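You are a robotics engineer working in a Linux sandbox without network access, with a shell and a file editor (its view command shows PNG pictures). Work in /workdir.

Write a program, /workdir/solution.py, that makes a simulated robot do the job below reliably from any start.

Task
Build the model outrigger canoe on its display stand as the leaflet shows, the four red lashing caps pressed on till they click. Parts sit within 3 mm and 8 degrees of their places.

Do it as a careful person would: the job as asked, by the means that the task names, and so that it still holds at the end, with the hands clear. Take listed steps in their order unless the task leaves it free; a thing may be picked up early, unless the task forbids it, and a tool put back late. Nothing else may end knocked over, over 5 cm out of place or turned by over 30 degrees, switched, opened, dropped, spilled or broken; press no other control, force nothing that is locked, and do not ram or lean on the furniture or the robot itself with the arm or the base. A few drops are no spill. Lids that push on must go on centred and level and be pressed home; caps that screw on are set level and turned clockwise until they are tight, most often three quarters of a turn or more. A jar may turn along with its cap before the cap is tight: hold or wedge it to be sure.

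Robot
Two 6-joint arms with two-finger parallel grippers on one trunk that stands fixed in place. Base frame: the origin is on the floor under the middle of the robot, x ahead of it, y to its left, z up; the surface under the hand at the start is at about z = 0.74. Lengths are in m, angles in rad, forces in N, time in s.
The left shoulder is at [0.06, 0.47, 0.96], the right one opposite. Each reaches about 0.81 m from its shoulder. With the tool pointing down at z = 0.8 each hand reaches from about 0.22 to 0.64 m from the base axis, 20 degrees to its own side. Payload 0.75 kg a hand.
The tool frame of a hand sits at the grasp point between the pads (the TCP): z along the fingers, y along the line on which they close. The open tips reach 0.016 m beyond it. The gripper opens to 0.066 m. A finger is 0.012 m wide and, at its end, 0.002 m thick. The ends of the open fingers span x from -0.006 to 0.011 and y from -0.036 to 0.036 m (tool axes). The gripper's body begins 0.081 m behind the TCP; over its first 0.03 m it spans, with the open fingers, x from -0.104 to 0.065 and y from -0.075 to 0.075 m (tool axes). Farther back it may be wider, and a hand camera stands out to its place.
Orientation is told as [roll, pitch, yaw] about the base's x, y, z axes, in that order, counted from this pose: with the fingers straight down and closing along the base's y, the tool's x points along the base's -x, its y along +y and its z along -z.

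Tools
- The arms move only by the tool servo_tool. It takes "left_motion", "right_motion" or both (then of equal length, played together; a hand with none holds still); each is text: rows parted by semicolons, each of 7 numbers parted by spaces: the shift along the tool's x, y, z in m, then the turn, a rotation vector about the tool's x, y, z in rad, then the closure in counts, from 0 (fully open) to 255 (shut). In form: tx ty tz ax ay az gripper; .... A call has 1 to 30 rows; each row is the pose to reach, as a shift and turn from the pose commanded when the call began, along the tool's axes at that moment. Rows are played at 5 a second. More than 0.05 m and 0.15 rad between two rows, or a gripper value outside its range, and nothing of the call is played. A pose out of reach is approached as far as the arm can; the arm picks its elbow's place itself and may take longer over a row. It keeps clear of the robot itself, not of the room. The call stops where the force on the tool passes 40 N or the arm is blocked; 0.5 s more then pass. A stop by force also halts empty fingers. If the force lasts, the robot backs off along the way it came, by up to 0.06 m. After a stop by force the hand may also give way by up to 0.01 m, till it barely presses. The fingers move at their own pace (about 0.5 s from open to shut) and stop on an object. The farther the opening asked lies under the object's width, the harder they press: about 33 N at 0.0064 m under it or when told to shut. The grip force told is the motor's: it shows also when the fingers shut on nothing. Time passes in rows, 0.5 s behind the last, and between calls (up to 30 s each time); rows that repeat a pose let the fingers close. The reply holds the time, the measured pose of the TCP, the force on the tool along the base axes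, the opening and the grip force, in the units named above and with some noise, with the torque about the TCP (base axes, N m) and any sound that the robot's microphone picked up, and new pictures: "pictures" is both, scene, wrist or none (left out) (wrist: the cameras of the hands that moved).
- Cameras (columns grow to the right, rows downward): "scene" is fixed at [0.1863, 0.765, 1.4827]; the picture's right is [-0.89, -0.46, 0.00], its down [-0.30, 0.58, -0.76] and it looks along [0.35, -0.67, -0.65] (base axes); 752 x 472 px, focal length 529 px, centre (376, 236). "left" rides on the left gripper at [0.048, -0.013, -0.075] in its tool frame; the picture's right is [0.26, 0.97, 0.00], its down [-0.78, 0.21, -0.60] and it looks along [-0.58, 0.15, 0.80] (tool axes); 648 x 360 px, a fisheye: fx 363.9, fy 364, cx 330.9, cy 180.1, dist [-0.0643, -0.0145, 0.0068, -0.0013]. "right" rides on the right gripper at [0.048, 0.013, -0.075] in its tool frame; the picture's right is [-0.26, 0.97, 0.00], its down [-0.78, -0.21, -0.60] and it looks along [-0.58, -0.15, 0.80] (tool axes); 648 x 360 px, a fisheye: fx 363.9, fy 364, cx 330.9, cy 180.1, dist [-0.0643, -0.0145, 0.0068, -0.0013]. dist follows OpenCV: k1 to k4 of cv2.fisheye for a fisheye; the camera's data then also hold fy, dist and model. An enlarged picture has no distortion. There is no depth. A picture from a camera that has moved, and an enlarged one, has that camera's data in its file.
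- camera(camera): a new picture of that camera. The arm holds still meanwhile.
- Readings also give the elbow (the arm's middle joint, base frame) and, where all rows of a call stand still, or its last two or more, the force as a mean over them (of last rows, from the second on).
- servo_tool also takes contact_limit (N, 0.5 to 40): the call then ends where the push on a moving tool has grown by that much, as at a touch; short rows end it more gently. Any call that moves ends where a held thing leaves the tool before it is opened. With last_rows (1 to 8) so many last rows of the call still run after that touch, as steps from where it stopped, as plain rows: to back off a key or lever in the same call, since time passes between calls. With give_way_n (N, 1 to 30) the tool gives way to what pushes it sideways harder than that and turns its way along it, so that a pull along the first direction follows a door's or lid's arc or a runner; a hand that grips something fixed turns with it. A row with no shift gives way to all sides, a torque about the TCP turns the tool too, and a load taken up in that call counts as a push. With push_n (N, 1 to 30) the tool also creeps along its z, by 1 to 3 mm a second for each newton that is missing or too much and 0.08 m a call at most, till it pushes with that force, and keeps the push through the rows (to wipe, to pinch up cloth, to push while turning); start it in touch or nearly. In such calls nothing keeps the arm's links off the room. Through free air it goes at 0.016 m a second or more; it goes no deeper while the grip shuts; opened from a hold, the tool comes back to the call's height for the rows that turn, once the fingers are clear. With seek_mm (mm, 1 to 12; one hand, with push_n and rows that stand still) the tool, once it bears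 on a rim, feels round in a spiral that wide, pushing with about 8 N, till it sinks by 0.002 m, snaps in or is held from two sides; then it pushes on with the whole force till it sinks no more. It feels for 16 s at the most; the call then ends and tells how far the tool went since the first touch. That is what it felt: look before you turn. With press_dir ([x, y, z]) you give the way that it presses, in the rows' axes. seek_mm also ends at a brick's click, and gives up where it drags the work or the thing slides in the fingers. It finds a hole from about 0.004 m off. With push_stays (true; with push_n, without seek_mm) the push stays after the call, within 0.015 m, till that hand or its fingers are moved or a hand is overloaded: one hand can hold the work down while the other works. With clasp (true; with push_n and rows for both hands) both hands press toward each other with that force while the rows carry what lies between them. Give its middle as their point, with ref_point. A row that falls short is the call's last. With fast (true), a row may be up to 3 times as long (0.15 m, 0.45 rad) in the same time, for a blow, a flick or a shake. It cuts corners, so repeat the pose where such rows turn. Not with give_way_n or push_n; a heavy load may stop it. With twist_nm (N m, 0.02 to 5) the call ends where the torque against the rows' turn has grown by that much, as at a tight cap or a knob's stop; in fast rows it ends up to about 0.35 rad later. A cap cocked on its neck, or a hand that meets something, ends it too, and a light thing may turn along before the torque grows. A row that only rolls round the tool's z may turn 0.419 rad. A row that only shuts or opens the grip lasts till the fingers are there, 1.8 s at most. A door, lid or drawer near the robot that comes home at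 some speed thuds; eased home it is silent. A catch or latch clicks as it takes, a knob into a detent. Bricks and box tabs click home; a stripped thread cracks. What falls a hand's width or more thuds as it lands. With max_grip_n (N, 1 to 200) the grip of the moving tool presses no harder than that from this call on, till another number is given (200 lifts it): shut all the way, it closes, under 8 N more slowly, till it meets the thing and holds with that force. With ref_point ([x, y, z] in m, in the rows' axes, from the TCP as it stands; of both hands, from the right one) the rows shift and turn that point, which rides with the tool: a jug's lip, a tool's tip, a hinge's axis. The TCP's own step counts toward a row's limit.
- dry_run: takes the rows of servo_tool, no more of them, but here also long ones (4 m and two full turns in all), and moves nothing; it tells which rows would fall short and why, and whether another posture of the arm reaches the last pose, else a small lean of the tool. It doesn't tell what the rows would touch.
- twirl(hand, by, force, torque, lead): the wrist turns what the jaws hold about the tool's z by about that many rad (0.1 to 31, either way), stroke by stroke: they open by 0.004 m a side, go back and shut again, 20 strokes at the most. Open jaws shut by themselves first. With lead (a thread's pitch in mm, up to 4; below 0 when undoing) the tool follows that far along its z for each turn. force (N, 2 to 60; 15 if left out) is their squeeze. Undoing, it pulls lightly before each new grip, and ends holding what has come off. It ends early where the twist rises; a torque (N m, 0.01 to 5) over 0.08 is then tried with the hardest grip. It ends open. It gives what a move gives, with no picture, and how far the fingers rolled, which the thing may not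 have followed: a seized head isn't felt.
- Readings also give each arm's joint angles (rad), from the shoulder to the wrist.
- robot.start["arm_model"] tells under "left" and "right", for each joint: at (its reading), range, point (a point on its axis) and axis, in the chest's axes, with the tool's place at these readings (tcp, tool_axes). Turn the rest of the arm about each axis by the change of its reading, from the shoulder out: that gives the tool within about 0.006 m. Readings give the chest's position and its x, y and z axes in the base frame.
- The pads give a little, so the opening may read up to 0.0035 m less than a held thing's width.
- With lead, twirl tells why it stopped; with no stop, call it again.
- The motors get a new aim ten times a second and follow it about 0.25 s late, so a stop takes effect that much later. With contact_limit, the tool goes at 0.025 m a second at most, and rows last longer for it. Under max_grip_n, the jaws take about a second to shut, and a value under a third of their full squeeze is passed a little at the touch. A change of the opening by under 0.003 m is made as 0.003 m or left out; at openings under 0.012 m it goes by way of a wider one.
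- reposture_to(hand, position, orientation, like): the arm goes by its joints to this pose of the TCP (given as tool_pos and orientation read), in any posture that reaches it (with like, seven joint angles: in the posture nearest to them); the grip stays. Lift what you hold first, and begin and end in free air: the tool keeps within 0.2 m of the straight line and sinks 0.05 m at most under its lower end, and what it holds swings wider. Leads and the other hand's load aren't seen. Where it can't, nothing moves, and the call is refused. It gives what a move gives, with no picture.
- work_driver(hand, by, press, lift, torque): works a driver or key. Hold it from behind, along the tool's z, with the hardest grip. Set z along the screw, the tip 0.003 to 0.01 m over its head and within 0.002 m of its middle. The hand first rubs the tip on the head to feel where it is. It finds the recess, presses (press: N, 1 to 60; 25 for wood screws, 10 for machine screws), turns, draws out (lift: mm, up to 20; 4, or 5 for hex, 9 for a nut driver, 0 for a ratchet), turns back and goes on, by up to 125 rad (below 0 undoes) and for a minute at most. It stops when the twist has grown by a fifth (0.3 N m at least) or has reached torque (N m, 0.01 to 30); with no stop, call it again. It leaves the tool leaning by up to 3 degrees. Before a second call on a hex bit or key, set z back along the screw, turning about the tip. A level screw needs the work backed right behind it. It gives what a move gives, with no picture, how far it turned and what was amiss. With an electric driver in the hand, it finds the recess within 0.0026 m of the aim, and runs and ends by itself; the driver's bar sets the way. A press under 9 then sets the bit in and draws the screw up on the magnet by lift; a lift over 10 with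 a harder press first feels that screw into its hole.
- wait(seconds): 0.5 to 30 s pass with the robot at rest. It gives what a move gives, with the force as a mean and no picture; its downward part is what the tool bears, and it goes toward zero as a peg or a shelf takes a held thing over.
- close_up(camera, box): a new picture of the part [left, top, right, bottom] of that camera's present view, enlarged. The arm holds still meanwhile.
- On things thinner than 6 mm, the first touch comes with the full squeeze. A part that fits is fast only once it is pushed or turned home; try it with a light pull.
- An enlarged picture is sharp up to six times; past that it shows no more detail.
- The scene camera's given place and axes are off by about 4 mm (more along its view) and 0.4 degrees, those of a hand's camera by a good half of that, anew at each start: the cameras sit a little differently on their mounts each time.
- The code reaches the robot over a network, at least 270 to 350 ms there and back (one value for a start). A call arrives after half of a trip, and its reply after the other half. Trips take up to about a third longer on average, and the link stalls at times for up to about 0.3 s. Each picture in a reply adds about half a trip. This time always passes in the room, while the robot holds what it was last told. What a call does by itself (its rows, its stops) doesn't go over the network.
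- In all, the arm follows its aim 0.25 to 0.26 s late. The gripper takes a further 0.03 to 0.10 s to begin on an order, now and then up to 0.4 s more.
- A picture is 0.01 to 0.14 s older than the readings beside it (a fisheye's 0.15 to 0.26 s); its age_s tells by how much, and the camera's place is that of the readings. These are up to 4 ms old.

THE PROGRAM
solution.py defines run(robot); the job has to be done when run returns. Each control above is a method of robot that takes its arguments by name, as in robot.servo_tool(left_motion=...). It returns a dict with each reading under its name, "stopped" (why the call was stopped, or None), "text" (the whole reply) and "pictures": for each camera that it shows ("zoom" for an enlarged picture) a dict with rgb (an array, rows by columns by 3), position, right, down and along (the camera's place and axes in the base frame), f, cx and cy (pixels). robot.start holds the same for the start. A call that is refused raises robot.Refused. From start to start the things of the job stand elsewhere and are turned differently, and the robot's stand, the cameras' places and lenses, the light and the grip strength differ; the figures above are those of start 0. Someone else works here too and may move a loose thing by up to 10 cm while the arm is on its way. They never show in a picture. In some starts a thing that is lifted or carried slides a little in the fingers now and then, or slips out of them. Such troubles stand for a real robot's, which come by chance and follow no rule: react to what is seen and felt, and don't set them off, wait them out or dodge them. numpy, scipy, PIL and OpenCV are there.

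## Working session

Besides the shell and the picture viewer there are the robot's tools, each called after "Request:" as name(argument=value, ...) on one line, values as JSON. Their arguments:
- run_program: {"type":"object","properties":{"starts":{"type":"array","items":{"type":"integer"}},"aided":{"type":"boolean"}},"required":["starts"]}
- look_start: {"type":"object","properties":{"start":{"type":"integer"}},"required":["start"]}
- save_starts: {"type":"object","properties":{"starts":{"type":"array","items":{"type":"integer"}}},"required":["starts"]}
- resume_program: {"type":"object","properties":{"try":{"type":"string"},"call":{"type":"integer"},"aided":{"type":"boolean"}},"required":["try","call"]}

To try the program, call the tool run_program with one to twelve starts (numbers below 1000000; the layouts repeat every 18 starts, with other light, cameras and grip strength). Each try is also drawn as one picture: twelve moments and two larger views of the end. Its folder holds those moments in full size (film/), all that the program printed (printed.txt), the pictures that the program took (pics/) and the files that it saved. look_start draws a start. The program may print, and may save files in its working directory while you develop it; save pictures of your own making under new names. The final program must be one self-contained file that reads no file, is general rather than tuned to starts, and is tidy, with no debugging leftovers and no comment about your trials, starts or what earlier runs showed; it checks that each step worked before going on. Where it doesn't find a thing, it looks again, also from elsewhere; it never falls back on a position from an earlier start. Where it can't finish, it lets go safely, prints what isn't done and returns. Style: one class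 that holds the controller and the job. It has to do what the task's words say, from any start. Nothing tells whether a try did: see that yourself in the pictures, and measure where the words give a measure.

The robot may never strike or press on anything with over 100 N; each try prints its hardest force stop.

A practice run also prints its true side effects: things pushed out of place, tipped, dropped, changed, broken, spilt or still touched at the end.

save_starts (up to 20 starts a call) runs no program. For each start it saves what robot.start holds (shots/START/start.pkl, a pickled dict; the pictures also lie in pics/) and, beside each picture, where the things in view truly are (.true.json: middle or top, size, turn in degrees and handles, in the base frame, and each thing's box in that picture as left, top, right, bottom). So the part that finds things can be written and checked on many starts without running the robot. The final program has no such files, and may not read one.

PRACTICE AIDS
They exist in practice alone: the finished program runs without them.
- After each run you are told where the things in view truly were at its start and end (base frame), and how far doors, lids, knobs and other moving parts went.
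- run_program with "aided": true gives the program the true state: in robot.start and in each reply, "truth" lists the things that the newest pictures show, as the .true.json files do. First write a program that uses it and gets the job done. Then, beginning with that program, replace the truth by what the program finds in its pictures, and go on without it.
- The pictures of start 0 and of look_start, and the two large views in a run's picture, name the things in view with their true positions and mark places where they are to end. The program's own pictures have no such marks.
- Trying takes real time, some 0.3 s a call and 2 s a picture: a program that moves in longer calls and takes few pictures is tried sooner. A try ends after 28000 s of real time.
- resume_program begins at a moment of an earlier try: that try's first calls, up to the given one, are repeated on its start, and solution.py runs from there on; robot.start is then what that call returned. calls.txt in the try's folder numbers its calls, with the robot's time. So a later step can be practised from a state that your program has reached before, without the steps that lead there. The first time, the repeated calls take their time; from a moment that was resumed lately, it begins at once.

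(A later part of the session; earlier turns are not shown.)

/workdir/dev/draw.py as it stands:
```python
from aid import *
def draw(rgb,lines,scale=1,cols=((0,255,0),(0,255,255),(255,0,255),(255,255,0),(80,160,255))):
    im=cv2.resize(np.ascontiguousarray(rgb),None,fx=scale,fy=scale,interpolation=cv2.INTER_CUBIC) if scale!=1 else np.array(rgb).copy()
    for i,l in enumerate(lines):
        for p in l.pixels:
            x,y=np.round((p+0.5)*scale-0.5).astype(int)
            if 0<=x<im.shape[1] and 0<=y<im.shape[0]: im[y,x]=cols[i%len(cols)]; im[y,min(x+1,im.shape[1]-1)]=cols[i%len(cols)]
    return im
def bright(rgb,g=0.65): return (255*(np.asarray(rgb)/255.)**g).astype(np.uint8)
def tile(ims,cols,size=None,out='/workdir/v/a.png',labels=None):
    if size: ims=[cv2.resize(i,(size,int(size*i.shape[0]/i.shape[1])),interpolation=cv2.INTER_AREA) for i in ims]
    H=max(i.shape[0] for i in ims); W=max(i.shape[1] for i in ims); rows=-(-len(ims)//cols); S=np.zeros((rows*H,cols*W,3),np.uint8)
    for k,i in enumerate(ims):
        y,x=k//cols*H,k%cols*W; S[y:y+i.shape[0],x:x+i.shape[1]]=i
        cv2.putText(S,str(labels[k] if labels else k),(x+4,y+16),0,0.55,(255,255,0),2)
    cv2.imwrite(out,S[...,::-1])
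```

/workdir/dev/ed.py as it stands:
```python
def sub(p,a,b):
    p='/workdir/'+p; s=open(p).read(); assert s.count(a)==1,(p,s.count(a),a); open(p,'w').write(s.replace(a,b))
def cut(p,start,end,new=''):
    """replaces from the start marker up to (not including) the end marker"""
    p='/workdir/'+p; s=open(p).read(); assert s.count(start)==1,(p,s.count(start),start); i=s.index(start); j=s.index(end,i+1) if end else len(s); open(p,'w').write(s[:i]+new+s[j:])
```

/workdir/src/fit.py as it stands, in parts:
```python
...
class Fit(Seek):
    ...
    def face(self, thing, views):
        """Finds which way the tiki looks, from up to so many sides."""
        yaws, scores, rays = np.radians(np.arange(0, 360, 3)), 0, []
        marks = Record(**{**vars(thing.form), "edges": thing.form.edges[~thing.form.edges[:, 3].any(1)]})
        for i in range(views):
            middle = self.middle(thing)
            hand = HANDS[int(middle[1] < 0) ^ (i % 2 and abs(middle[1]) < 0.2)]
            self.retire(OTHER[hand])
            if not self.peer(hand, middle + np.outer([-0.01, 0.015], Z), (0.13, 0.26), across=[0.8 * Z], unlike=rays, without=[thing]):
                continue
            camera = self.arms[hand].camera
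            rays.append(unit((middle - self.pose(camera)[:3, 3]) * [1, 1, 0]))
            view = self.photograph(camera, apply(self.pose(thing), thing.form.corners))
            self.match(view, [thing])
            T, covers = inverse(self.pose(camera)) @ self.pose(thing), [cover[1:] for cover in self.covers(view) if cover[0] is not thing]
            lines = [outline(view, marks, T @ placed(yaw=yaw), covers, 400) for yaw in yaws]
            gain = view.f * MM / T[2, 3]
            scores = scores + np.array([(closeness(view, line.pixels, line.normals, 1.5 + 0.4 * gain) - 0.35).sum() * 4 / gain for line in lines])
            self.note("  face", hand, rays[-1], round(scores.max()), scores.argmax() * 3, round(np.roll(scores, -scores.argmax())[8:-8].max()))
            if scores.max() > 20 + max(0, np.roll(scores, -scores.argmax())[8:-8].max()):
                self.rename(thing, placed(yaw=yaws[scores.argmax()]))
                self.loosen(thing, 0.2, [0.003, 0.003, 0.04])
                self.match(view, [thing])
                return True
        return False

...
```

```bash
cd /workdir; sed -n 55,90p src/sight.py; sed -n 100,127p src/forms.py; ls runs/037_start18/snap* runs/037_start28/snap* runs/037_start30/snap* | grep -E "step1[12]"
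```

```text
    return keep


def thinned(items, count):
    return items if len(items) <= count else items[np.linspace(0, len(items) - 1, count).astype(int)]


def outline(view, form, T, covers=(), count=300):
    """Points on those edges of the shape at T (camera frame) that the view should show."""
    E = form.edges
    to_eye = unit(inverse(T)[:3, 3] - (E[:, 0] + E[:, 1]) / 2)
    one, two = (E[:, 2] * to_eye).sum(1), (E[:, 3] * to_eye).sum(1)
    rim = ((one > 0) != (two > 0)) & (E[:, 3].any(1) | (one > 0.2))
    edge = np.nonzero(rim | (one > 0.05) & (two > 0.05) & form.sharp)[0]
    a, b = apply(T, E[edge, 0]), apply(T, E[edge, 1])
    lengths = norm(np.cross(b - a, unit(a + b)), axis=1) * view.f / np.maximum((a + b)[:, 2] / 2, 0.04)
    run = np.r_[0, np.cumsum(lengths)]
    at = np.arange(2, run[-1], 4)
    k = np.searchsorted(run, at) - 1
    edge, share = edge[k], (at - run[k]) / lengths[k]
    local = E[edge, 0] + share[:, None] * (E[edge, 1] - E[edge, 0])
    points = apply(T, local)
    shown = inside(view, points)
    for cut in form.cuts:
        shown &= ~((local > cut[:, 0]) & (local < cut[:, 1])).all(1)
    keep = thinned(unhidden(points, thinned(np.nonzero(shown)[0], 2 * count), [(form, T, -0.2 * MM), *covers]), count)
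    edge, points = edge[keep], points[keep]
    ways = unit(E[edge, 1] - E[edge, 0])
    pixels = project(view, points)
    along = unit(project(view, points + 1e-4 * ways @ T[:3, :3].T) - pixels)
    return Record(edge=edge, share=share[keep], local=local[keep], ways=ways, points=points, pixels=pixels, normals=along[:, ::-1] * [-1, 1])


def emphasis(normals):
    """Weights for edge points that let each direction count alike, so that the ends of a long thing matter as much as its sides."""
    weights = (normals @ np.linalg.inv(normals.T @ normals + (4 + 0.03 * len(normals)) * np.eye(2)) * normals).sum(1)
def shape(*pieces, cuts=()):
    """Joins pieces to a shape; edges within the boxes in cuts are left out."""
    edges = np.concatenate([piece.edges for piece in pieces])
    lumps = [lump for piece in pieces for lump in piece.lumps]
    tones = np.array([list(TONES).index(piece.tone or "table") for piece in pieces for _ in piece.lumps])
    planes, skin = np.tile([0, 0, 0, -1.0], (len(lumps), FACES, 1)), []
    for i, lump in enumerate(lumps):
        hull = ConvexHull(lump)
        faces = largest_faces(hull)
        planes[i, :len(faces)] = faces
        for corners, plane in zip(lump[hull.simplices], hull.equations):
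            n = int(norm(corners - np.roll(corners, 1, 0), axis=1).max() / (4 * MM)) + 1
            u, v = np.triu_indices(n + 1)
            points = np.c_[u, v - u, n - v] / n @ corners
            skin.append(np.c_[points, np.tile([*plane[:3], i], (len(points), 1))])
    skin = np.concatenate(skin)
    skin = skin[np.unique((skin[:, :3] / (4 * MM)).round(), axis=0, return_index=True)[1]]
    centres = np.array([(lump.min(0) + lump.max(0)) / 2 for lump in lumps])
    corners = np.concatenate(lumps)
    centre, hull = (corners.min(0) + corners.max(0)) / 2, ConvexHull(corners)
    bounds = np.r_[np.c_[np.eye(3), -corners.max(0)], np.c_[-np.eye(3), corners.min(0)]]
    tones = tones[skin[:, 6].astype(int)]
    return Record(edges=edges, sharp=(edges[:, 2] * edges[:, 3]).sum(1) < 0.85, cuts=np.reshape(cuts, (-1, 3, 2)) * MM,
                  planes=planes, centres=centres, radii=np.array([norm(p - c, axis=1).max() for p, c in zip(lumps, centres)]),
                  skin=skin[:, :3], normals=skin[:, 3:6], lumps=lumps, templates={},
                  tones=tones, tone=np.bincount(tones, (tones > 0) * (0.1 + (skin[:, 5] > 0.3))).argmax(),
                  hull=np.r_[largest_faces(hull), bounds], corners=corners[hull.vertices],
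                  centre=centre, radius=norm(corners - centre, axis=1).max(), levers=norm(np.ptp(corners, axis=0) * (1 - np.eye(3)), axis=1) / 2)
runs/037_start18/snap_step11_584.pkl
runs/037_start18/snap_step12_611.pkl
runs/037_start28/snap_step11_789.pkl
runs/037_start28/snap_step12_819.pkl
runs/037_start30/snap_step11_964.pkl
runs/037_start30/snap_step12_988.pkl
```

```bash
cd /workdir/runs; sed -n 318,350p 037_start22/log.txt | cut -c1-190; echo; sed -n 345,382p 037_start29/log.txt | cut -c1-190
```

```text
[524 903s]   down 6.4 [-0.5  0.1 11.4 -0.2 -0.1  0.1] [-1.8, -0.7, 9.4]
[526 913s]   wiggle 1 [-1.8  1.8 10.   0.6  0.2  0.1] [13.5, 18.0, 8.1]
[528 913s]   insp [0.55 0.82] [ nan 0.79] rel [-1.6  2.1 10.4  0.6  0.2  0.3]
[531 915s]   insp [0.54 0.83] [ nan 0.79] rel [-2.8  2.3 25.7  0.4  0.1  0.4]
[535 920s]   insp [0.53 0.79] [0.66 0.78] rel [ 0.6 -0.7 13.9 -1.  -1.1 -0.3]
[541 931s]   trimmed 5 [ 0.6 -0.   0.   0.3 -0.6  0. ] 7.2
[542 932s]   down 6.4 [-0.5 -0.3 10.3 -0.4 -0.2 -0.1] [-3.3, -4.7, 9.9]
[544 941s]   wiggle 1 [-1.6  2.7  8.9  0.5  0.4 -0. ] [14.0, 19.5, 7.5]
[546 951s]   wiggle 1.8 [-0.3  2.3  9.1  0.4  0.4 -0.1] [10.4, 13.1, 7.5]
[548 951s]   insp [0.59 0.82] [ nan 0.79] rel [ 0.7  1.8  9.7 -1.2 -2.2 -0.1]
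[551 954s]   insp [0.56 0.81] [0.   0.81] rel [ 0.2  1.3 24.7 -1.1 -2.9  0.4]
[553 954s]   REGAIN cap [  nan 0.652] [  2.436   1.084  -3.821 -28.11   10.115  11.28 ]
[555 954s]   insp [0.65 0.83] [nan 0.8] rel [ 0.1  2.9 31.3  0.6 -2.9 -0.9]
[559 963s]   insp [0.64 0.81] [ nan 0.81] rel [-1.  -0.2 14.7 -0.2  0.1 -0. ]
[559 963s]   trimmed 0 [ 0.6  0.   0.   0.3 -0.5  0.1] 5.3
[560 965s]   down 6.4 [-1.8  0.3 14.4  0.   0.3  0. ] [-14.8, -21.5, 8.2]
[562 975s]   wiggle 1 [-2.6  1.5 14.1  0.5  0.7  0.2] [13.0, 18.5, 8.2]
[564 984s]   wiggle 1.8 [-2.2  2.1 13.7  0.5  0.5 -0. ] [-2.1, -3.7, 6.0]
[566 994s]   wiggle 2.6 [-0.5  2.6 14.   0.4  0.2 -0. ] [8.5, 10.8, 9.1]
[568 994s]   insp [0.64 0.83] [nan 0.8] rel [-1.1  2.7 14.3  0.4  0.3  0.2]
[571 997s]   insp [0.65 0.84] [nan 0.8] rel [-1.2  3.  24.  -0.   0.1  0. ]
[575 1001s]   insp [0.6  0.81] [ nan 0.81] rel [ 0.7  0.2 14.8 -0.2 -0.1 -0.2]
[576 1004s]   trimmed 1 [ 0.5 -0.2  0.   0.2 -0.4 -0.1] 5.4
[577 1005s]   down 6.4 [-1.3 -0.1 14.3 -0.1  0.2  0.1] [-13.0, -17.0, 8.9]
[579 1014s]   wiggle 1 [-2.6  0.4 13.9  0.5  0.5 -0.2] [3.1, 3.8, 6.7]
[581 1024s]   wiggle 1.8 [-0.1  2.7 14.   0.3  0.3 -0.1] [10.7, 10.5, 7.9]
[583 1034s]   wiggle 2.6 [-0.9  2.  13.9  0.4  0.4  0.2] [1.4, 1.4, 7.2]
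[585 1034s]   insp [0.61 0.82] [ nan 0.79] rel [-0.9  1.9 13.8  0.3  0.5  0.4]
[588 1036s]   insp [0.65 0.84] [nan 0.8] rel [-1.5  2.4 25.3 -0.   0.1  0.3]
[589 1039s] SETBACK the cap did not go in
[589 1039s] plan 1.82 right [ 0.  0. 10.] [ 0.588  0.    -0.809] None
[589 1039s] SETBACK no place to put the cap down
[589 1039s] plan 1.82 right [ 0.  0. 10.] [ 0.588  0.    -0.809] None

[610 1110s]   wiggle 1 [ 1.2 -0.7 10.4 -0.  -0.2 -0. ] [7.4, 10.5, -7.4]
[611 1113s]   wiggle 1.8 [ 0.5 -0.5 10.7 -0.1 -0.1 -0.1] [8.0, 9.7, -7.2]
[613 1113s]   insp [0.41 0.71] [0.67 0.75] rel [ 0.7 -0.1 11.6 -0.3 -0.2  0. ]
[615 1113s]   REGAIN cap [0.738 0.42 ] [  0.213  -0.117  -0.202 -50.915   5.557 -15.457]
[617 1113s]   insp [0.41 0.72] [0.68 0.76] rel [ 1.   0.3 12.3 -0.1 -0.6  3.1]
[620 1118s]   insp [0.45 0.69] [0.68 0.77] rel [ 0.6  1.5 20.2 -0.3  0.2  3.3]
[622 1118s]   REGAIN cap [0.714 0.405] [ -0.093  -0.187  -0.145  15.692   1.318 -30.38 ]
[624 1118s]   insp [0.37 0.69] [0.69 0.74] rel [ 0.3  0.8 21.6 -1.7  2.   3.9]
[628 1126s]   insp [0.39 0.73] [0.69 0.73] rel [ 0.1  1.4 11.7 -0.   0.  -0.4]
[630 1126s]   REGAIN cap [0.75  0.425] [  0.033   0.339   0.135 -14.372   3.671  -3.79 ]
[632 1126s]   insp [0.41 0.74] [0.71 0.75] rel [-0.1  1.4 10.6 -0.1 -0.1  0.3]
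[634 1133s]   trimmed 2 [ 0.7  0.5  0.   0.4 -0.5  0.2] 5.1
[635 1134s]   down 6.4 [ 0.4  0.6  8.7  0.4  0.4 -0.4] [-6.6, -14.7, 8.9]
[636 1136s]   down 2.4 [ 2.2 -0.4  7.8 -0.4 -0.2 -0. ] [0.3, 2.2, 8.3]
[637 1138s]   wiggle 1 [-0.  -0.9  9.4 -0.1 -0.2 -0.1] [8.9, 17.0, -7.3]
[638 1141s]   wiggle 1.8 [ 0.4 -1.3  8.7 -0.3 -0.4 -0. ] [9.9, 15.8, -7.7]
[639 1144s]   wiggle 2.6 [ 1.7 -1.   9.9 -0.3 -0.4  0.1] [9.9, 16.8, -8.6]
[641 1144s]   insp [0.37 0.75] [0.72 0.75] rel [ 2.1 -1.3 10.8 -1.5 -0.7 -0. ]
[643 1144s]   REGAIN cap [0.73  0.457] [  0.15   -0.338  -0.152 -12.358  19.027   5.019]
[645 1144s]   insp [0.45 0.75] [0.71 0.76] rel [ 1.8 -0.9 11.  -0.6 -0.7  0.4]
[648 1150s]   insp [0.42 0.76] [0.71 0.75] rel [ 1.5 -0.9 22.  -0.8 -0.4  0.3]
[650 1150s]   REGAIN cap [0.375 0.366] [   1.961    1.028   -2.613  -16.589 -986.673  -12.555]
[654 1155s]   insp [0.39 0.75] [0.7 0.7] rel [-1.   1.  11.3  0.1  0.  -0.2]
[656 1155s]   REGAIN cap [0.422 0.378] [    0.004     0.637    -2.336    27.3   -1111.445    21.053]
[658 1161s]   trimmed 2 [ 0.5  0.4  0.  -0.4  0.2  0.2] 2.9
[659 1162s]   down 6.4 [-0.7  0.9  9.5 -0.1 -0.5 -0.4] [1.6, 1.4, 5.3]
[660 1166s]   wiggle 1 [ 0.7 -0.5 10.  -0.2 -0.3  0.2] [9.6, 17.4, -8.2]
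[661 1168s]   wiggle 1.8 [ 1.5 -1.8  9.8 -0.  -0.5 -0.1] [9.9, 14.9, -8.6]
[662 1171s]   wiggle 2.6 [ 2.2  0.4 10.3 -0.1 -0.2  0.1] [10.8, 15.4, -7.0]
[664 1171s]   insp [0.39 0.77] [0.73 0.69] rel [ 1.5  0.3 11.1 -0.2 -0.4  0. ]
[666 1171s]   REGAIN cap [0.435 0.344] [   -0.322     0.289    -3.516    20.372 -1148.235    -1.265]
[669 1175s]   insp [0.43 0.71] [0.69 0.74] rel [ 0.9  1.5 21.5  0.4  0.1 -0.2]
[671 1175s]   REGAIN cap [0.739 0.388] [-0.088 -0.394 -0.088 35.856 -9.18   3.917]
[673 1175s]   insp [0.39 0.74] [0.69 0.72] rel [ 1.1  0.9 23.3 -0.5  0.8 -2.1]
[674 1181s] SETBACK the cap did not go in
[674 1181s] plan inf right [ 0.  0. 10.] [0. 0. 1.] None
[674 1181s] SETBACK no way to take the cap to its place
[674 1181s] plan inf right [ 0.  0. 10.] [0. 0. 1.] None
```

```bash
cd /workdir/dev; python - <<'E'
from ed import *
sub('src/fit.py','''        marks = Record(**{**vars(thing.form), "edges": thing.form.edges[~thing.form.edges[:, 3].any(1)]})
''','''        drawn = ~thing.form.edges[:, 3].any(1)
        marks = Record(**{**vars(thing.form), "edges": thing.form.edges[drawn], "sharp": thing.form.sharp[drawn]})
''')
E
grep -n -E "^\[[0-9]+ [0-9]+s\] (-----|grip|plan)" ../runs/037_start22/log.txt | tail -8; python devkit.py 037_start22 "[534,535,547,548,558,559,567,568]" 4 400
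```

```text
308:[495 837s] plan 1.54 right [ 0.  0. 10.] [ 0.743  0.    -0.669] None
311:[501 851s] grip cap right 13.7 15.6
348:[589 1039s] plan 1.82 right [ 0.  0. 10.] [ 0.588  0.    -0.809] None
350:[589 1039s] plan 1.82 right [ 0.  0. 10.] [ 0.588  0.    -0.809] None
352:[589 1039s] plan 1.82 right [ 0.  0. 10.] [ 0.588  0.    -0.809] None
354:[589 1039s] plan 1.82 right [ 0.  0. 10.] [ 0.588  0.    -0.809] None
356:[589 1039s] plan 1.82 right [ 0.  0. 10.] [ 0.588  0.    -0.809] None
358:[589 1039s] plan 1.82 right [ 0.  0. 10.] [ 0.588  0.    -0.809] None
```

View /workdir/v/a.png

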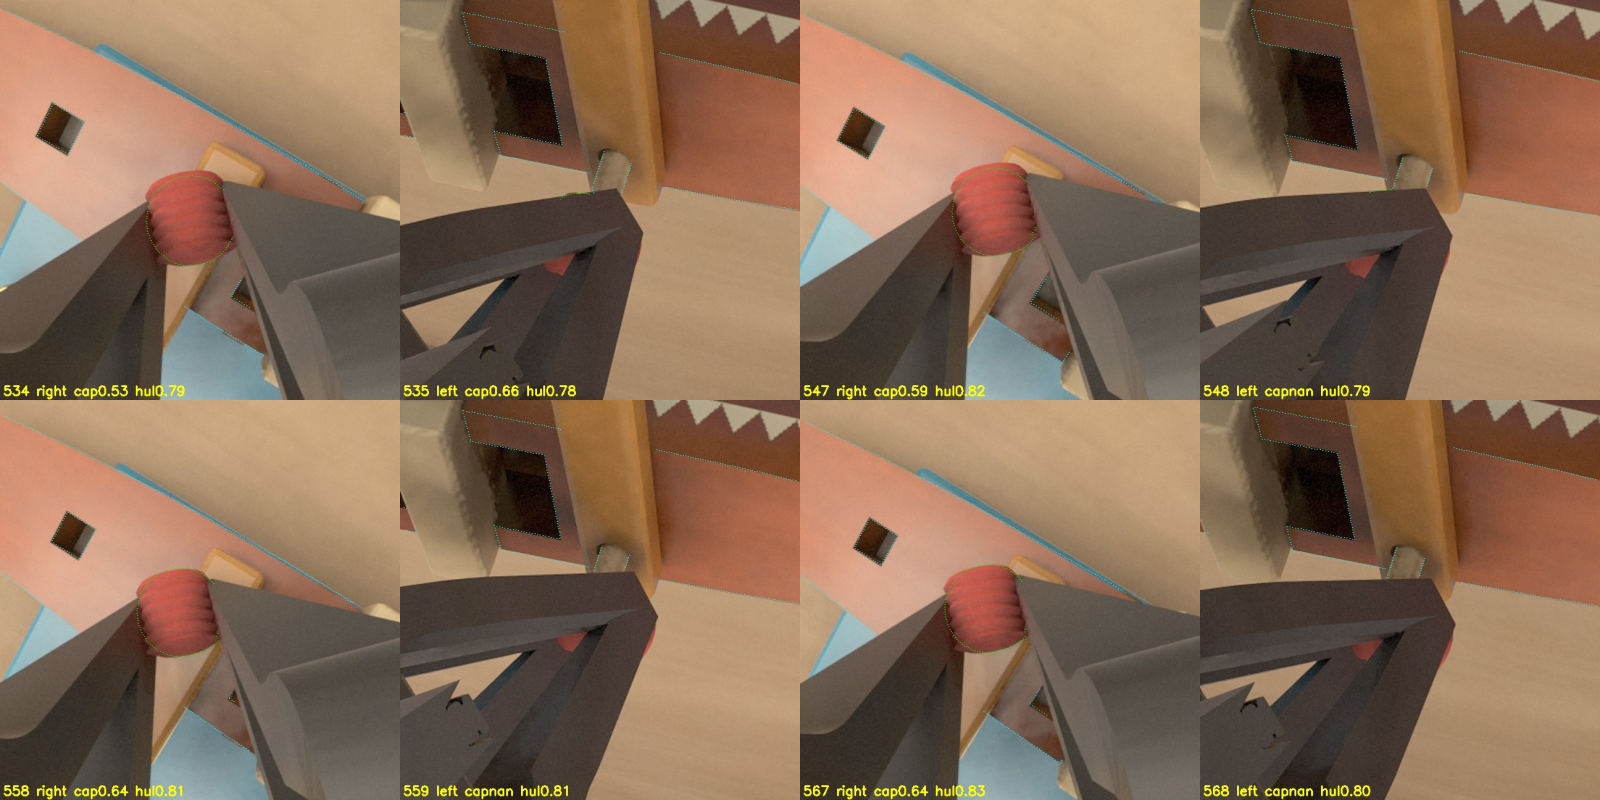

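```bash
cd /workdir/dev; sed -n 325,345p ../runs/037_start29/log.txt | cut -c1-150; cat ../src/body.py | sed -n 30,72p; grep -n -A8 "def cap_shape" ../src/shapes.py; python devkit.py 037_start29 "[612,613,627,628,640,641,663,664]" 4 400
```

```text
[564 1043s]   sighted cap [0.655 0.713 0.808]
[567 1048s] grip cap right 13.5 15.6
[573 1066s]   insp [0.42 0.68] [0.46 0.69] rel [ 3.   3.2 29.  -1.2 -0.5  0.3]
[575 1066s]   REGAIN cap [0.692 0.412] [ -0.941  -1.218  -0.925  53.776 127.859  -6.076]
[577 1066s]   insp [0.38 0.68] [0.61 0.7 ] rel [ 1.3  3.5 30.9  4.3  5.9 -1.8]
[581 1075s]   insp [0.41 0.7 ] [0.59 0.71] rel [-0.6  0.4 10.7  0.6  0.6  0.2]
[583 1075s]   REGAIN cap [0.706 0.398] [  0.286   0.426  -0.276  38.411   3.793 -22.853]
[585 1075s]   insp [0.45 0.72] [0.62 0.73] rel [-1.3  0.9  9.4 -0.6  3.  -1. ]
[590 1087s]   trimmed 4 [ 0.2 -0.7  0.   0.3 -0.5 -0.2] 7.5
[591 1088s]   down 6.4 [0.3 0.  8.6 0.3 0.3 0.3] [-3.3, -8.1, 7.8]
[592 1090s]   down 2.4 [ 1.4 -0.3  8.1 -0.2 -0.3  0.1] [-0.8, -3.2, 9.6]
[593 1092s]   wiggle 1 [ 1.5 -0.6  9.  -0.2 -0.2  0.1] [8.9, 16.0, -8.1]
[595 1092s]   insp [0.44 0.63] [0.67 0.77] rel [ 1.1 -0.5 10.4 -0.2 -0.   0.2]
[597 1092s]   REGAIN cap [0.389 0.427] [    2.817     0.721    -3.343   -10.353 -1119.283   -38.818]
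[600 1097s]   insp [0.48 0.7 ] [0.7  0.73] rel [ 0.2 -0.2 20.3 -0.4  0.8  0.5]
[602 1097s]   REGAIN cap [0.707 0.379] [ -0.043  -0.454  -0.123   2.394 -16.516  -6.423]
[606 1103s]   insp [0.4  0.71] [0.66 0.74] rel [ 0.8 -0.1 14.4 -0.   0.1  0.2]
[608 1103s]   REGAIN cap [0.415 0.455] [   3.895    1.158   -2.085  -35.412 -997.336  -13.962]
[608 1103s]   trimmed 0 [ 0.3  0.3  0.   0.5 -0.2 -0.1] 5.0
[609 1107s]   down 6.4 [0.8 0.3 9.9 0.1 0.5 0.2] [-2.9, -3.8, 7.9]
[610 1110s]   wiggle 1 [ 1.2 -0.7 10.4 -0.  -0.2 -0. ] [7.4, 10.5, -7.4]


def gripper_gap(hand, points, opening):
    """The least gap between the gripper and points in the tool's frame."""
    near = points[(np.abs(points - [-0.02, 0, -0.1]) < [0.125, 0.115, 0.155]).all(1)]
    if not len(near):
        return 0.03
    planes = GRIPPER[hand].planes[:, :6]
    reach = planes[..., 3] - planes[..., 1] * GRIPPER_SIDES[:, None] * opening / 2 - GRIPPER_SLACK[:, None]
    return (planes[..., :3].reshape(-1, 3) @ near.T + reach.reshape(-1, 1)).reshape(-1, 6, len(near)).max(1).min()


def gripper_points(hand, opening, step=1):
    """Points on the gripper's surface, in the tool's frame."""
    return np.concatenate([BODY[hand].skin[::6 * step**2], *[form.skin[::step] + Y * side * opening / 2 for side, form in FINGERS.items()]])


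def tip_height(T, opening):
    """How high the lowest corner of the fingertips is."""
    x, y, z, height = np.moveaxis(T[..., 2, :], -1, 0)
    return height + z * 0.016 + np.minimum(x * -0.002, x * 0.009) - np.abs(y) * (opening / 2 + 0.002)


def headroom(T, corners):
    """How far points that ride on T (one pose or many) are from the table, and from the bench and the feet of the arms."""
    x, z = (T[..., i, :3] @ corners.T + T[..., i, 3:] for i in (0, 2))
    return np.minimum(z - TABLE, np.minimum(np.maximum(x - 0.18, z - 0.835), np.maximum(x - 0.13, z - 1.02))).min(-1)


def spread_for(width):
    """The opening with which the fingers go around something of this width."""
    return np.minimum(WIDEST, width + 13 * MM)


def raised(T, width):
    """A grasp's pose, moved up a little where the fingertips would touch the table."""
    return shifted(T, np.clip(TABLE + 1.5 * MM - tip_height(T, spread_for(width)), 0, 5 * MM)[..., None] * Z)


def skewed(T, width, askew):
    """A grasp's pose turned about the vertical, and the width it has to span: the fingers turn the part as they close."""
    R, pad = rotation(Z * askew), T[..., :3, :3] @ PAD + T[..., :3, 3]
    return shifted(frame(R) @ T, pad - pad @ R.T), width / math.cos(askew) + 0.022 * abs(math.tan(askew))
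48:def cap_shape():
49-    radius = 7.8
50-    return shape(lathe(0, 0, [(radius, 0), (radius, 16)], "red"))
51-
52-
53-def platform_shape():
54-    length, half, edge, top, hole = 98.0, 23.0, 8.0, 8.8, 3.1
55-    return shape(box(-length, length, -half, half, 0, edge, "yellow"), *[peg(x, 2.7, top, 19, "dark") for x in (-36, 36)],
56-                 *[mark(circle(x, 0, top, hole)) for x in (-85, 85)])
```

View /workdir/v/a.png

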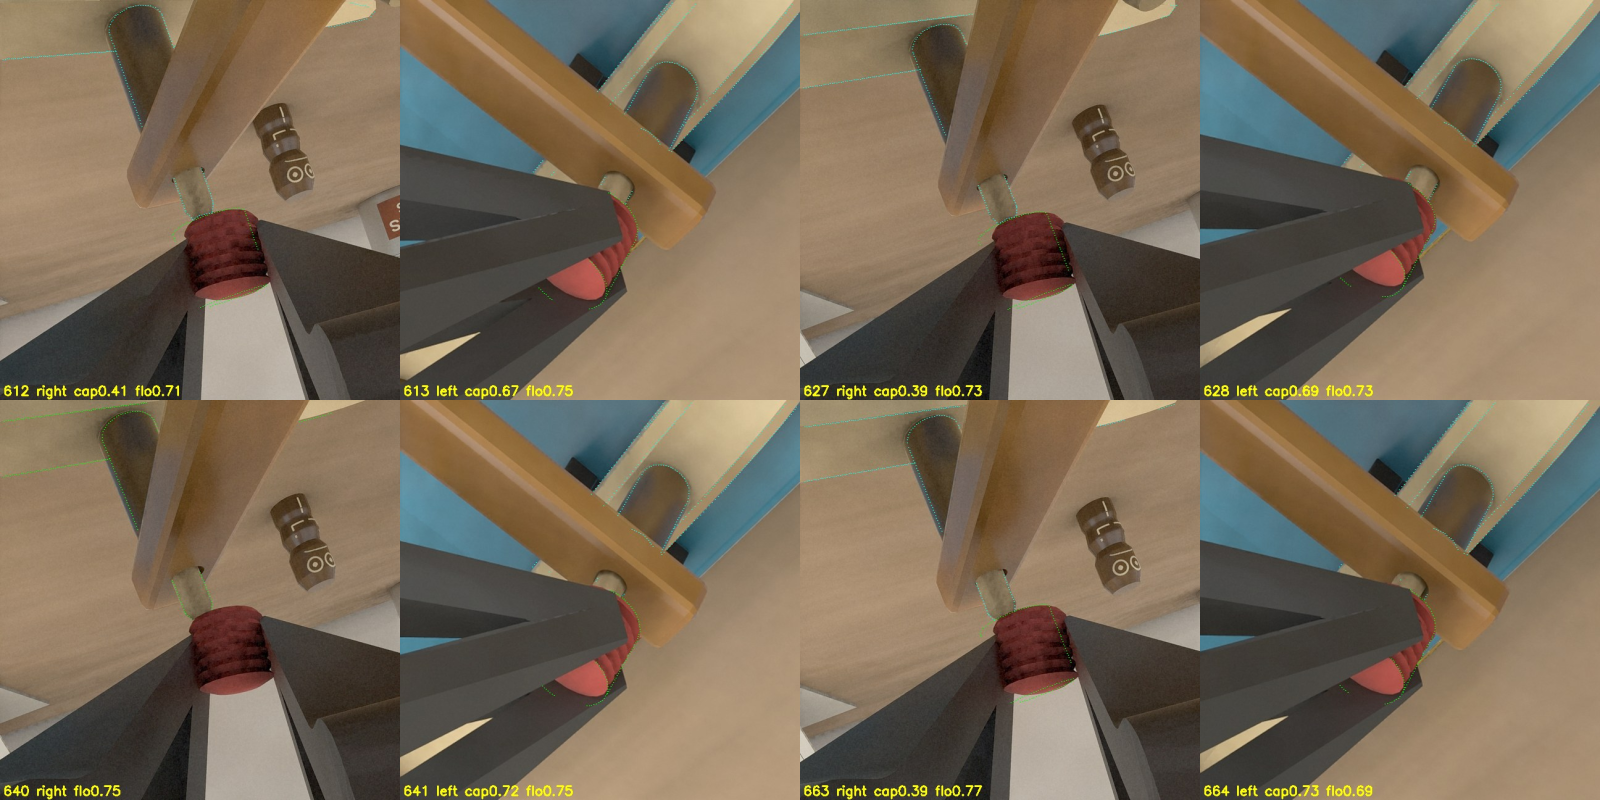

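```bash
cd /workdir/runs; sed -n 138,160p 037_start19/log.txt | cut -c1-170; echo ...; sed -n 216,232p 037_start19/log.txt | cut -c1-170;  echo ...; sed -n 296,358p 037_start19/log.txt | grep -v -E "try |known" | cut -c1-170
```

```text
[182 393s]   down 0.5 [ 2.8 -0.5  4.4  0.1 -0.4  0.1] [2.5, -1.5, 10.2]
[183 399s]   wiggle 1 [ 0.4  0.4  2.6 -0.  -0.  -0.2] [4.4, -2.7, -2.0]
[184 400s]   down -1.4 [ 0.1 -0.2 -0.2  0.1  0.   0.1] [6.6, -2.7, 7.4]
[186 400s]   insp [0.8  0.55] [0.7 0.7] rel [ 0.2 -0.4 -0.3 -0.3 -0.1 -0.1]
[190 405s]   insp [0.81 0.62] [0.77 0.69] rel [ 0.2 -0.3 -0.2 -0.5 -0.1 -0.1]
[190 405s] ----- 2 hull
[190 405s] clear 0.17 0.01
[190 405s] plan 1.99 left [23.  0. 25.] [-0.588  0.    -0.809] None
[192 411s]   sighted hull [0.759]
[194 413s]   sighted hull [0.783 0.814 0.749]
[196 417s] grip hull left 46.0 45.5
[197 419s] ROUTE [0.636 0.612 1.715 0.891 0.68  1.39 ] [ 0.276 -0.587  2.072 -0.035  1.665  1.783] [np.float64(0.0034945705931036727), 0.03] 7 6
[197 419s] SETBACK no free way for the left hand
[197 419s] drag 2.09 -> 0.17
[197 419s] ROUTE [0.636 0.612 1.715 0.891 0.68  1.39 ] [ 0.276 -0.587  2.072 -0.035  1.665  1.783] [np.float64(0.0034945705931036727), 0.03] 7 6
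[197 419s] SETBACK no free way for the left hand
[197 419s] drag 2.09 -> 0.17
[197 419s] ROUTE [0.636 0.612 1.715 0.891 0.68  1.39 ] [ 0.276 -0.587  2.072 -0.035  1.665  1.783] [np.float64(0.0034945705931036727), 0.03] 7 6
[197 419s] SETBACK no free way for the left hand
[197 419s] drag 2.09 -> 0.17
[197 419s] ROUTE [0.636 0.612 1.715 0.891 0.68  1.39 ] [ 0.276 -0.587  2.072 -0.035  1.665  1.783] [np.float64(0.0034945705931036727), 0.03] 7 6
[197 419s] SETBACK no free way for the left hand
[197 419s] drag 2.09 -> 0.17
...
[309 621s] known [0.692   nan 0.695   nan 0.501]
[310 626s] search [ 517. -106.  748.]
[311 626s] known [0.691 0.81 ]
[312 629s] search [576. -25. 748.]
[313 629s] known [0.615   nan   nan   nan]
[314 634s] search [ 348. -231.  748.]
[315 634s] known [0.752 0.788]
[316 638s] search [ 420. -116.  748.]
[317 638s] known [0.678 0.76 ]
[317 638s]   try seat [0.73  0.532 1.   ]
[318 638s] confirm seat [np.float64(0.63)] [ 352. -209.  751.]
[318 638s] plan 4.20 right [ 0.   0.  16.5] [ 0.743  0.    -0.669] None
[320 647s]   sighted seat [0.178]
[321 647s]   REGAIN seat [0.182] [ -2.92    8.043  -1.891 -23.546 -65.799 -36.907]
[321 647s] SETBACK the seat is not where it was
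[322 654s] search [ 348. -203.  748.]
[323 654s] known [0.726   nan   nan]
...
[376 746s] confirm seat [np.float64(0.35), np.float64(0.48)] False
[377 752s] search [ 495. -328.  748.]
[379 752s] confirm seat [np.float64(0.26), np.float64(0.48)] False
[380 756s] search [489. -62. 748.]
[383 766s] search [673. 547. 748.]
[385 766s] confirm seat [np.float64(0.45), np.float64(0.42)] False
[386 766s] confirm seat [np.float64(0.34), np.float64(0.43)] False
[387 772s] search [311. 566. 748.]
[389 772s] confirm seat [np.float64(0.53), np.float64(0.62)] [347. 597. 741.]
[389 772s] plan 0.82 left [ 0.   0.  16.5] [ 0.588  0.    -0.809] None
[391 779s]   sighted seat [0.47]
[392 779s]   REGAIN seat [0.387] [  0.126  12.999   1.38   38.829 -86.729 -11.852]
[392 779s] SETBACK the seat is not where it was
[393 783s] search [329. 556. 748.]
[395 783s] confirm seat [np.float64(0.39), np.float64(0.63)] [348. 515. 744.]
[395 783s] plan 0.84 left [ 0.   0.  16.5] [ 0.588  0.    -0.809] None
[397 787s]   sighted seat [0.463]
[398 787s]   REGAIN seat [0.571] [ -1.215  -0.115   0.4    -5.473 172.626  -2.794]
[400 791s]   sighted seat [0.524 0.731 0.76 ]
[405 799s] grip seat left 13.3 51.8
   !! 407 servo_tool {'stopped in row 6 (left hand)': 'the force on the tool passed its limit at 40 N (the readings are from after the stop); the commanded pose is now th
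[407 802s] SETBACK the left hand was stopped: stopped in row 6 (left hand): the force on the tool passed its limit at 40 N (the readings are from after the stop); the com
[407 802s] plan 2.23 left [ 0.   0.  16.5] [ 0.407  0.    -0.914] None
[410 812s]   sighted seat [0.266]
[411 812s]   REGAIN seat [0.37] [  0.962   3.932   3.552 -23.258 -42.579  -2.059]
[411 812s] SETBACK the seat is not where it was
[412 817s] search [345. 513. 748.]
[414 817s] confirm post_rack [np.float64(0.53)] False
[415 817s] confirm seat [np.float64(0.53), np.float64(0.61)] [347. 481. 753.]
[415 817s] plan 2.96 left [ 0.  0. 14.] [ 0.  0. -1.] relay
[417 828s]   sighted seat [0.436]
[418 828s]   REGAIN seat [0.481] [  0.521   0.022   5.714 -55.     -6.926   0.166]
[418 828s] SETBACK the seat is not where it was
[419 832s] search [348. 478. 748.]
[421 832s] confirm seat [np.float64(0.44), np.float64(0.61)] [347. 417. 740.]
[421 832s] plan 2.89 left [ 0.  20.5 14. ] [ 0.  0. -1.] relay
[424 844s]   sighted seat [0.397]
[425 844s]   REGAIN seat [0.49] [  1.023   4.885   4.502  62.555  18.883 -14.487]
[425 844s] SETBACK the seat is not where it was
[426 848s] search [348. 422. 748.]
[428 848s] confirm seat [np.float64(0.45), np.float64(0.49)] False
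[429 848s] confirm seat [np.float64(0.33), np.float64(0.5)] False
[430 848s] confirm seat [np.float64(0.44), np.float64(0.62)] [345. 512. 734.]
[430 848s] SETBACK no way to take the seat
```

```bash
cd /workdir/runs; ls 037_start19; sed -n 1,40p ../dev/top.py; grep -n -A14 "class Tap" ../dev/*.py | head -30
```

```text
calls.txt
film
film.png
layout.pkl
log.txt
moves.pkl
o
pics
printed.txt
snap_step0_123.pkl
snap_step1_190.pkl
snap_step2_245.pkl
snap_step3_274.pkl
snap_step4_302.pkl
solution.py
"""top view of believed things"""
from draw import *
COL={'stand':(60,150,220),'hull':(170,60,50),'float':(220,200,140),'cap':(255,0,0),'platform':(200,190,60),'boom':(220,130,40)}
def top(things,extra=(),k=0.36):
    im=np.full((int(640*k),int(1320*k),3),70,np.uint8); px=lambda P:np.c_[(660-P[:,1]*1e3)*k,(800-P[:,0]*1e3)*k].astype(np.int32)
    for x in range(200,800,100): cv2.line(im,(0,int((800-x)*k)),(9999,int((800-x)*k)),(90,90,90))
    cv2.line(im,(int(660*k),0),(int(660*k),999),(90,90,90))
    for name,W in things:
        for l in KINDS[name].form.lumps: cv2.fillConvexPoly(im,cv2.convexHull(px(apply(W,l))),COL.get(name,(150,150,150) if name in TOPS else (255,255,255)))
    for W in extra: cv2.polylines(im,[px(apply(W,np.array([[0,0,0],*oblong(-150,150,-87,87,0),[-150,-87,0]])*MM))],False,(0,255,0),1)
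    return im
def found(k):
    import glob
    fs=sorted(glob.glob('/workdir/runs/*_start%d/layout.pkl'%k)); L=layout(k,lambda n:KINDS[n].form)
    if not fs: return L
    F=[(n,W) for n,W,f in pickle.load(open(fs[-1],'rb')) if f]
    return F+[(n,W) for n,W in L if n in('prow','drum') and not any(m==n for m,_ in F)]
if __name__=='__main__': tile([top(found(k)) for k in range(18)],3)
../dev/aid.py:29:class Tap:
../dev/aid.py-30-    """logs replies"""
../dev/aid.py-31-    def __init__(s,robot): s.r=robot; s.start=robot.start; s.Refused=robot.Refused; s.n=0; s.t={}
../dev/aid.py-32-    def __getattr__(s,name):
../dev/aid.py-33-        f=getattr(s.r,name)
../dev/aid.py-34-        def call(**kw):
../dev/aid.py-35-            t=time.time(); r=f(**kw); s.n+=1; s.hear(name,r); s.t[name]=s.t.get(name,0)+time.time()-t; s.last=r; return r
../dev/aid.py-36-        return call
../dev/aid.py-37-    def hear(s,name,r):
../dev/aid.py-38-        usual=('t','text','pictures','stopped','truth','chest position','chest axes','stops so far','arm_model')
../dev/aid.py-39-        odd={k:v for k,v in r.items() if k not in usual and not k.startswith(('left_','right_')) and 'joints allow' not in k and 'of its own' not in k}
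../dev/aid.py-40-        if r.get('stopped'): odd['stopped']=r['stopped']
../dev/aid.py-41-        if odd: print('   !!',s.n,name,str(odd)[:300],file=open('log.txt','a'))
```

```bash
cd /workdir/dev; sed -n 208,216p ../runs/037_start19/log.txt | cut -c1-150; grep -n "confirm seat" ../runs/037_start19/log.txt | head -6;  python - <<'E'
from devkit import *
d='/workdir/runs/037_start19/o/'
tile([cv2.imread(d+f)[...,::-1] for f in ['w0311.jpg','w0317.jpg','0318.jpg','0320.jpg','w0309.jpg','0389.jpg','0395.jpg','0400.jpg']],4,400,'/workdir/v/a.png',['']*8)
E
```

```text
[298 601s]   insp [0.74 0.72] [0.75 0.76] rel [-1.4 -0.   0.1 -0.2  2.  -0.1]
[302 606s]   insp [0.82 0.67] [0.74 0.76] rel [-1.1  0.1 -0.1 -0.2  2.9 -0. ]
[302 606s] ----- 5 seat
[304 615s] search [ 570. -169.  748.]
[305 615s] known [0.675 0.803 0.713   nan 0.809]
[306 618s] search [ 476. -237.  748.]
[307 618s] known [0.67  0.791 0.692 0.826 0.807]
[308 621s] search [ 514. -137.  748.]
[309 621s] known [0.692   nan 0.695   nan 0.501]
14:[14 22s] confirm seat [np.float64(0.52)] False
28:[24 37s] confirm seat [np.float64(0.4)] False
38:[33 54s] confirm seat [np.float64(0.71)] [ 448. -213.  751.]
40:[34 54s] confirm seat [np.float64(0.78)] [ 431. -309.  751.]
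42:[35 54s] confirm seat [np.float64(0.74)] [ 536. -165.  751.]
107:[117 255s] confirm seat [np.float64(0.35)] False
```

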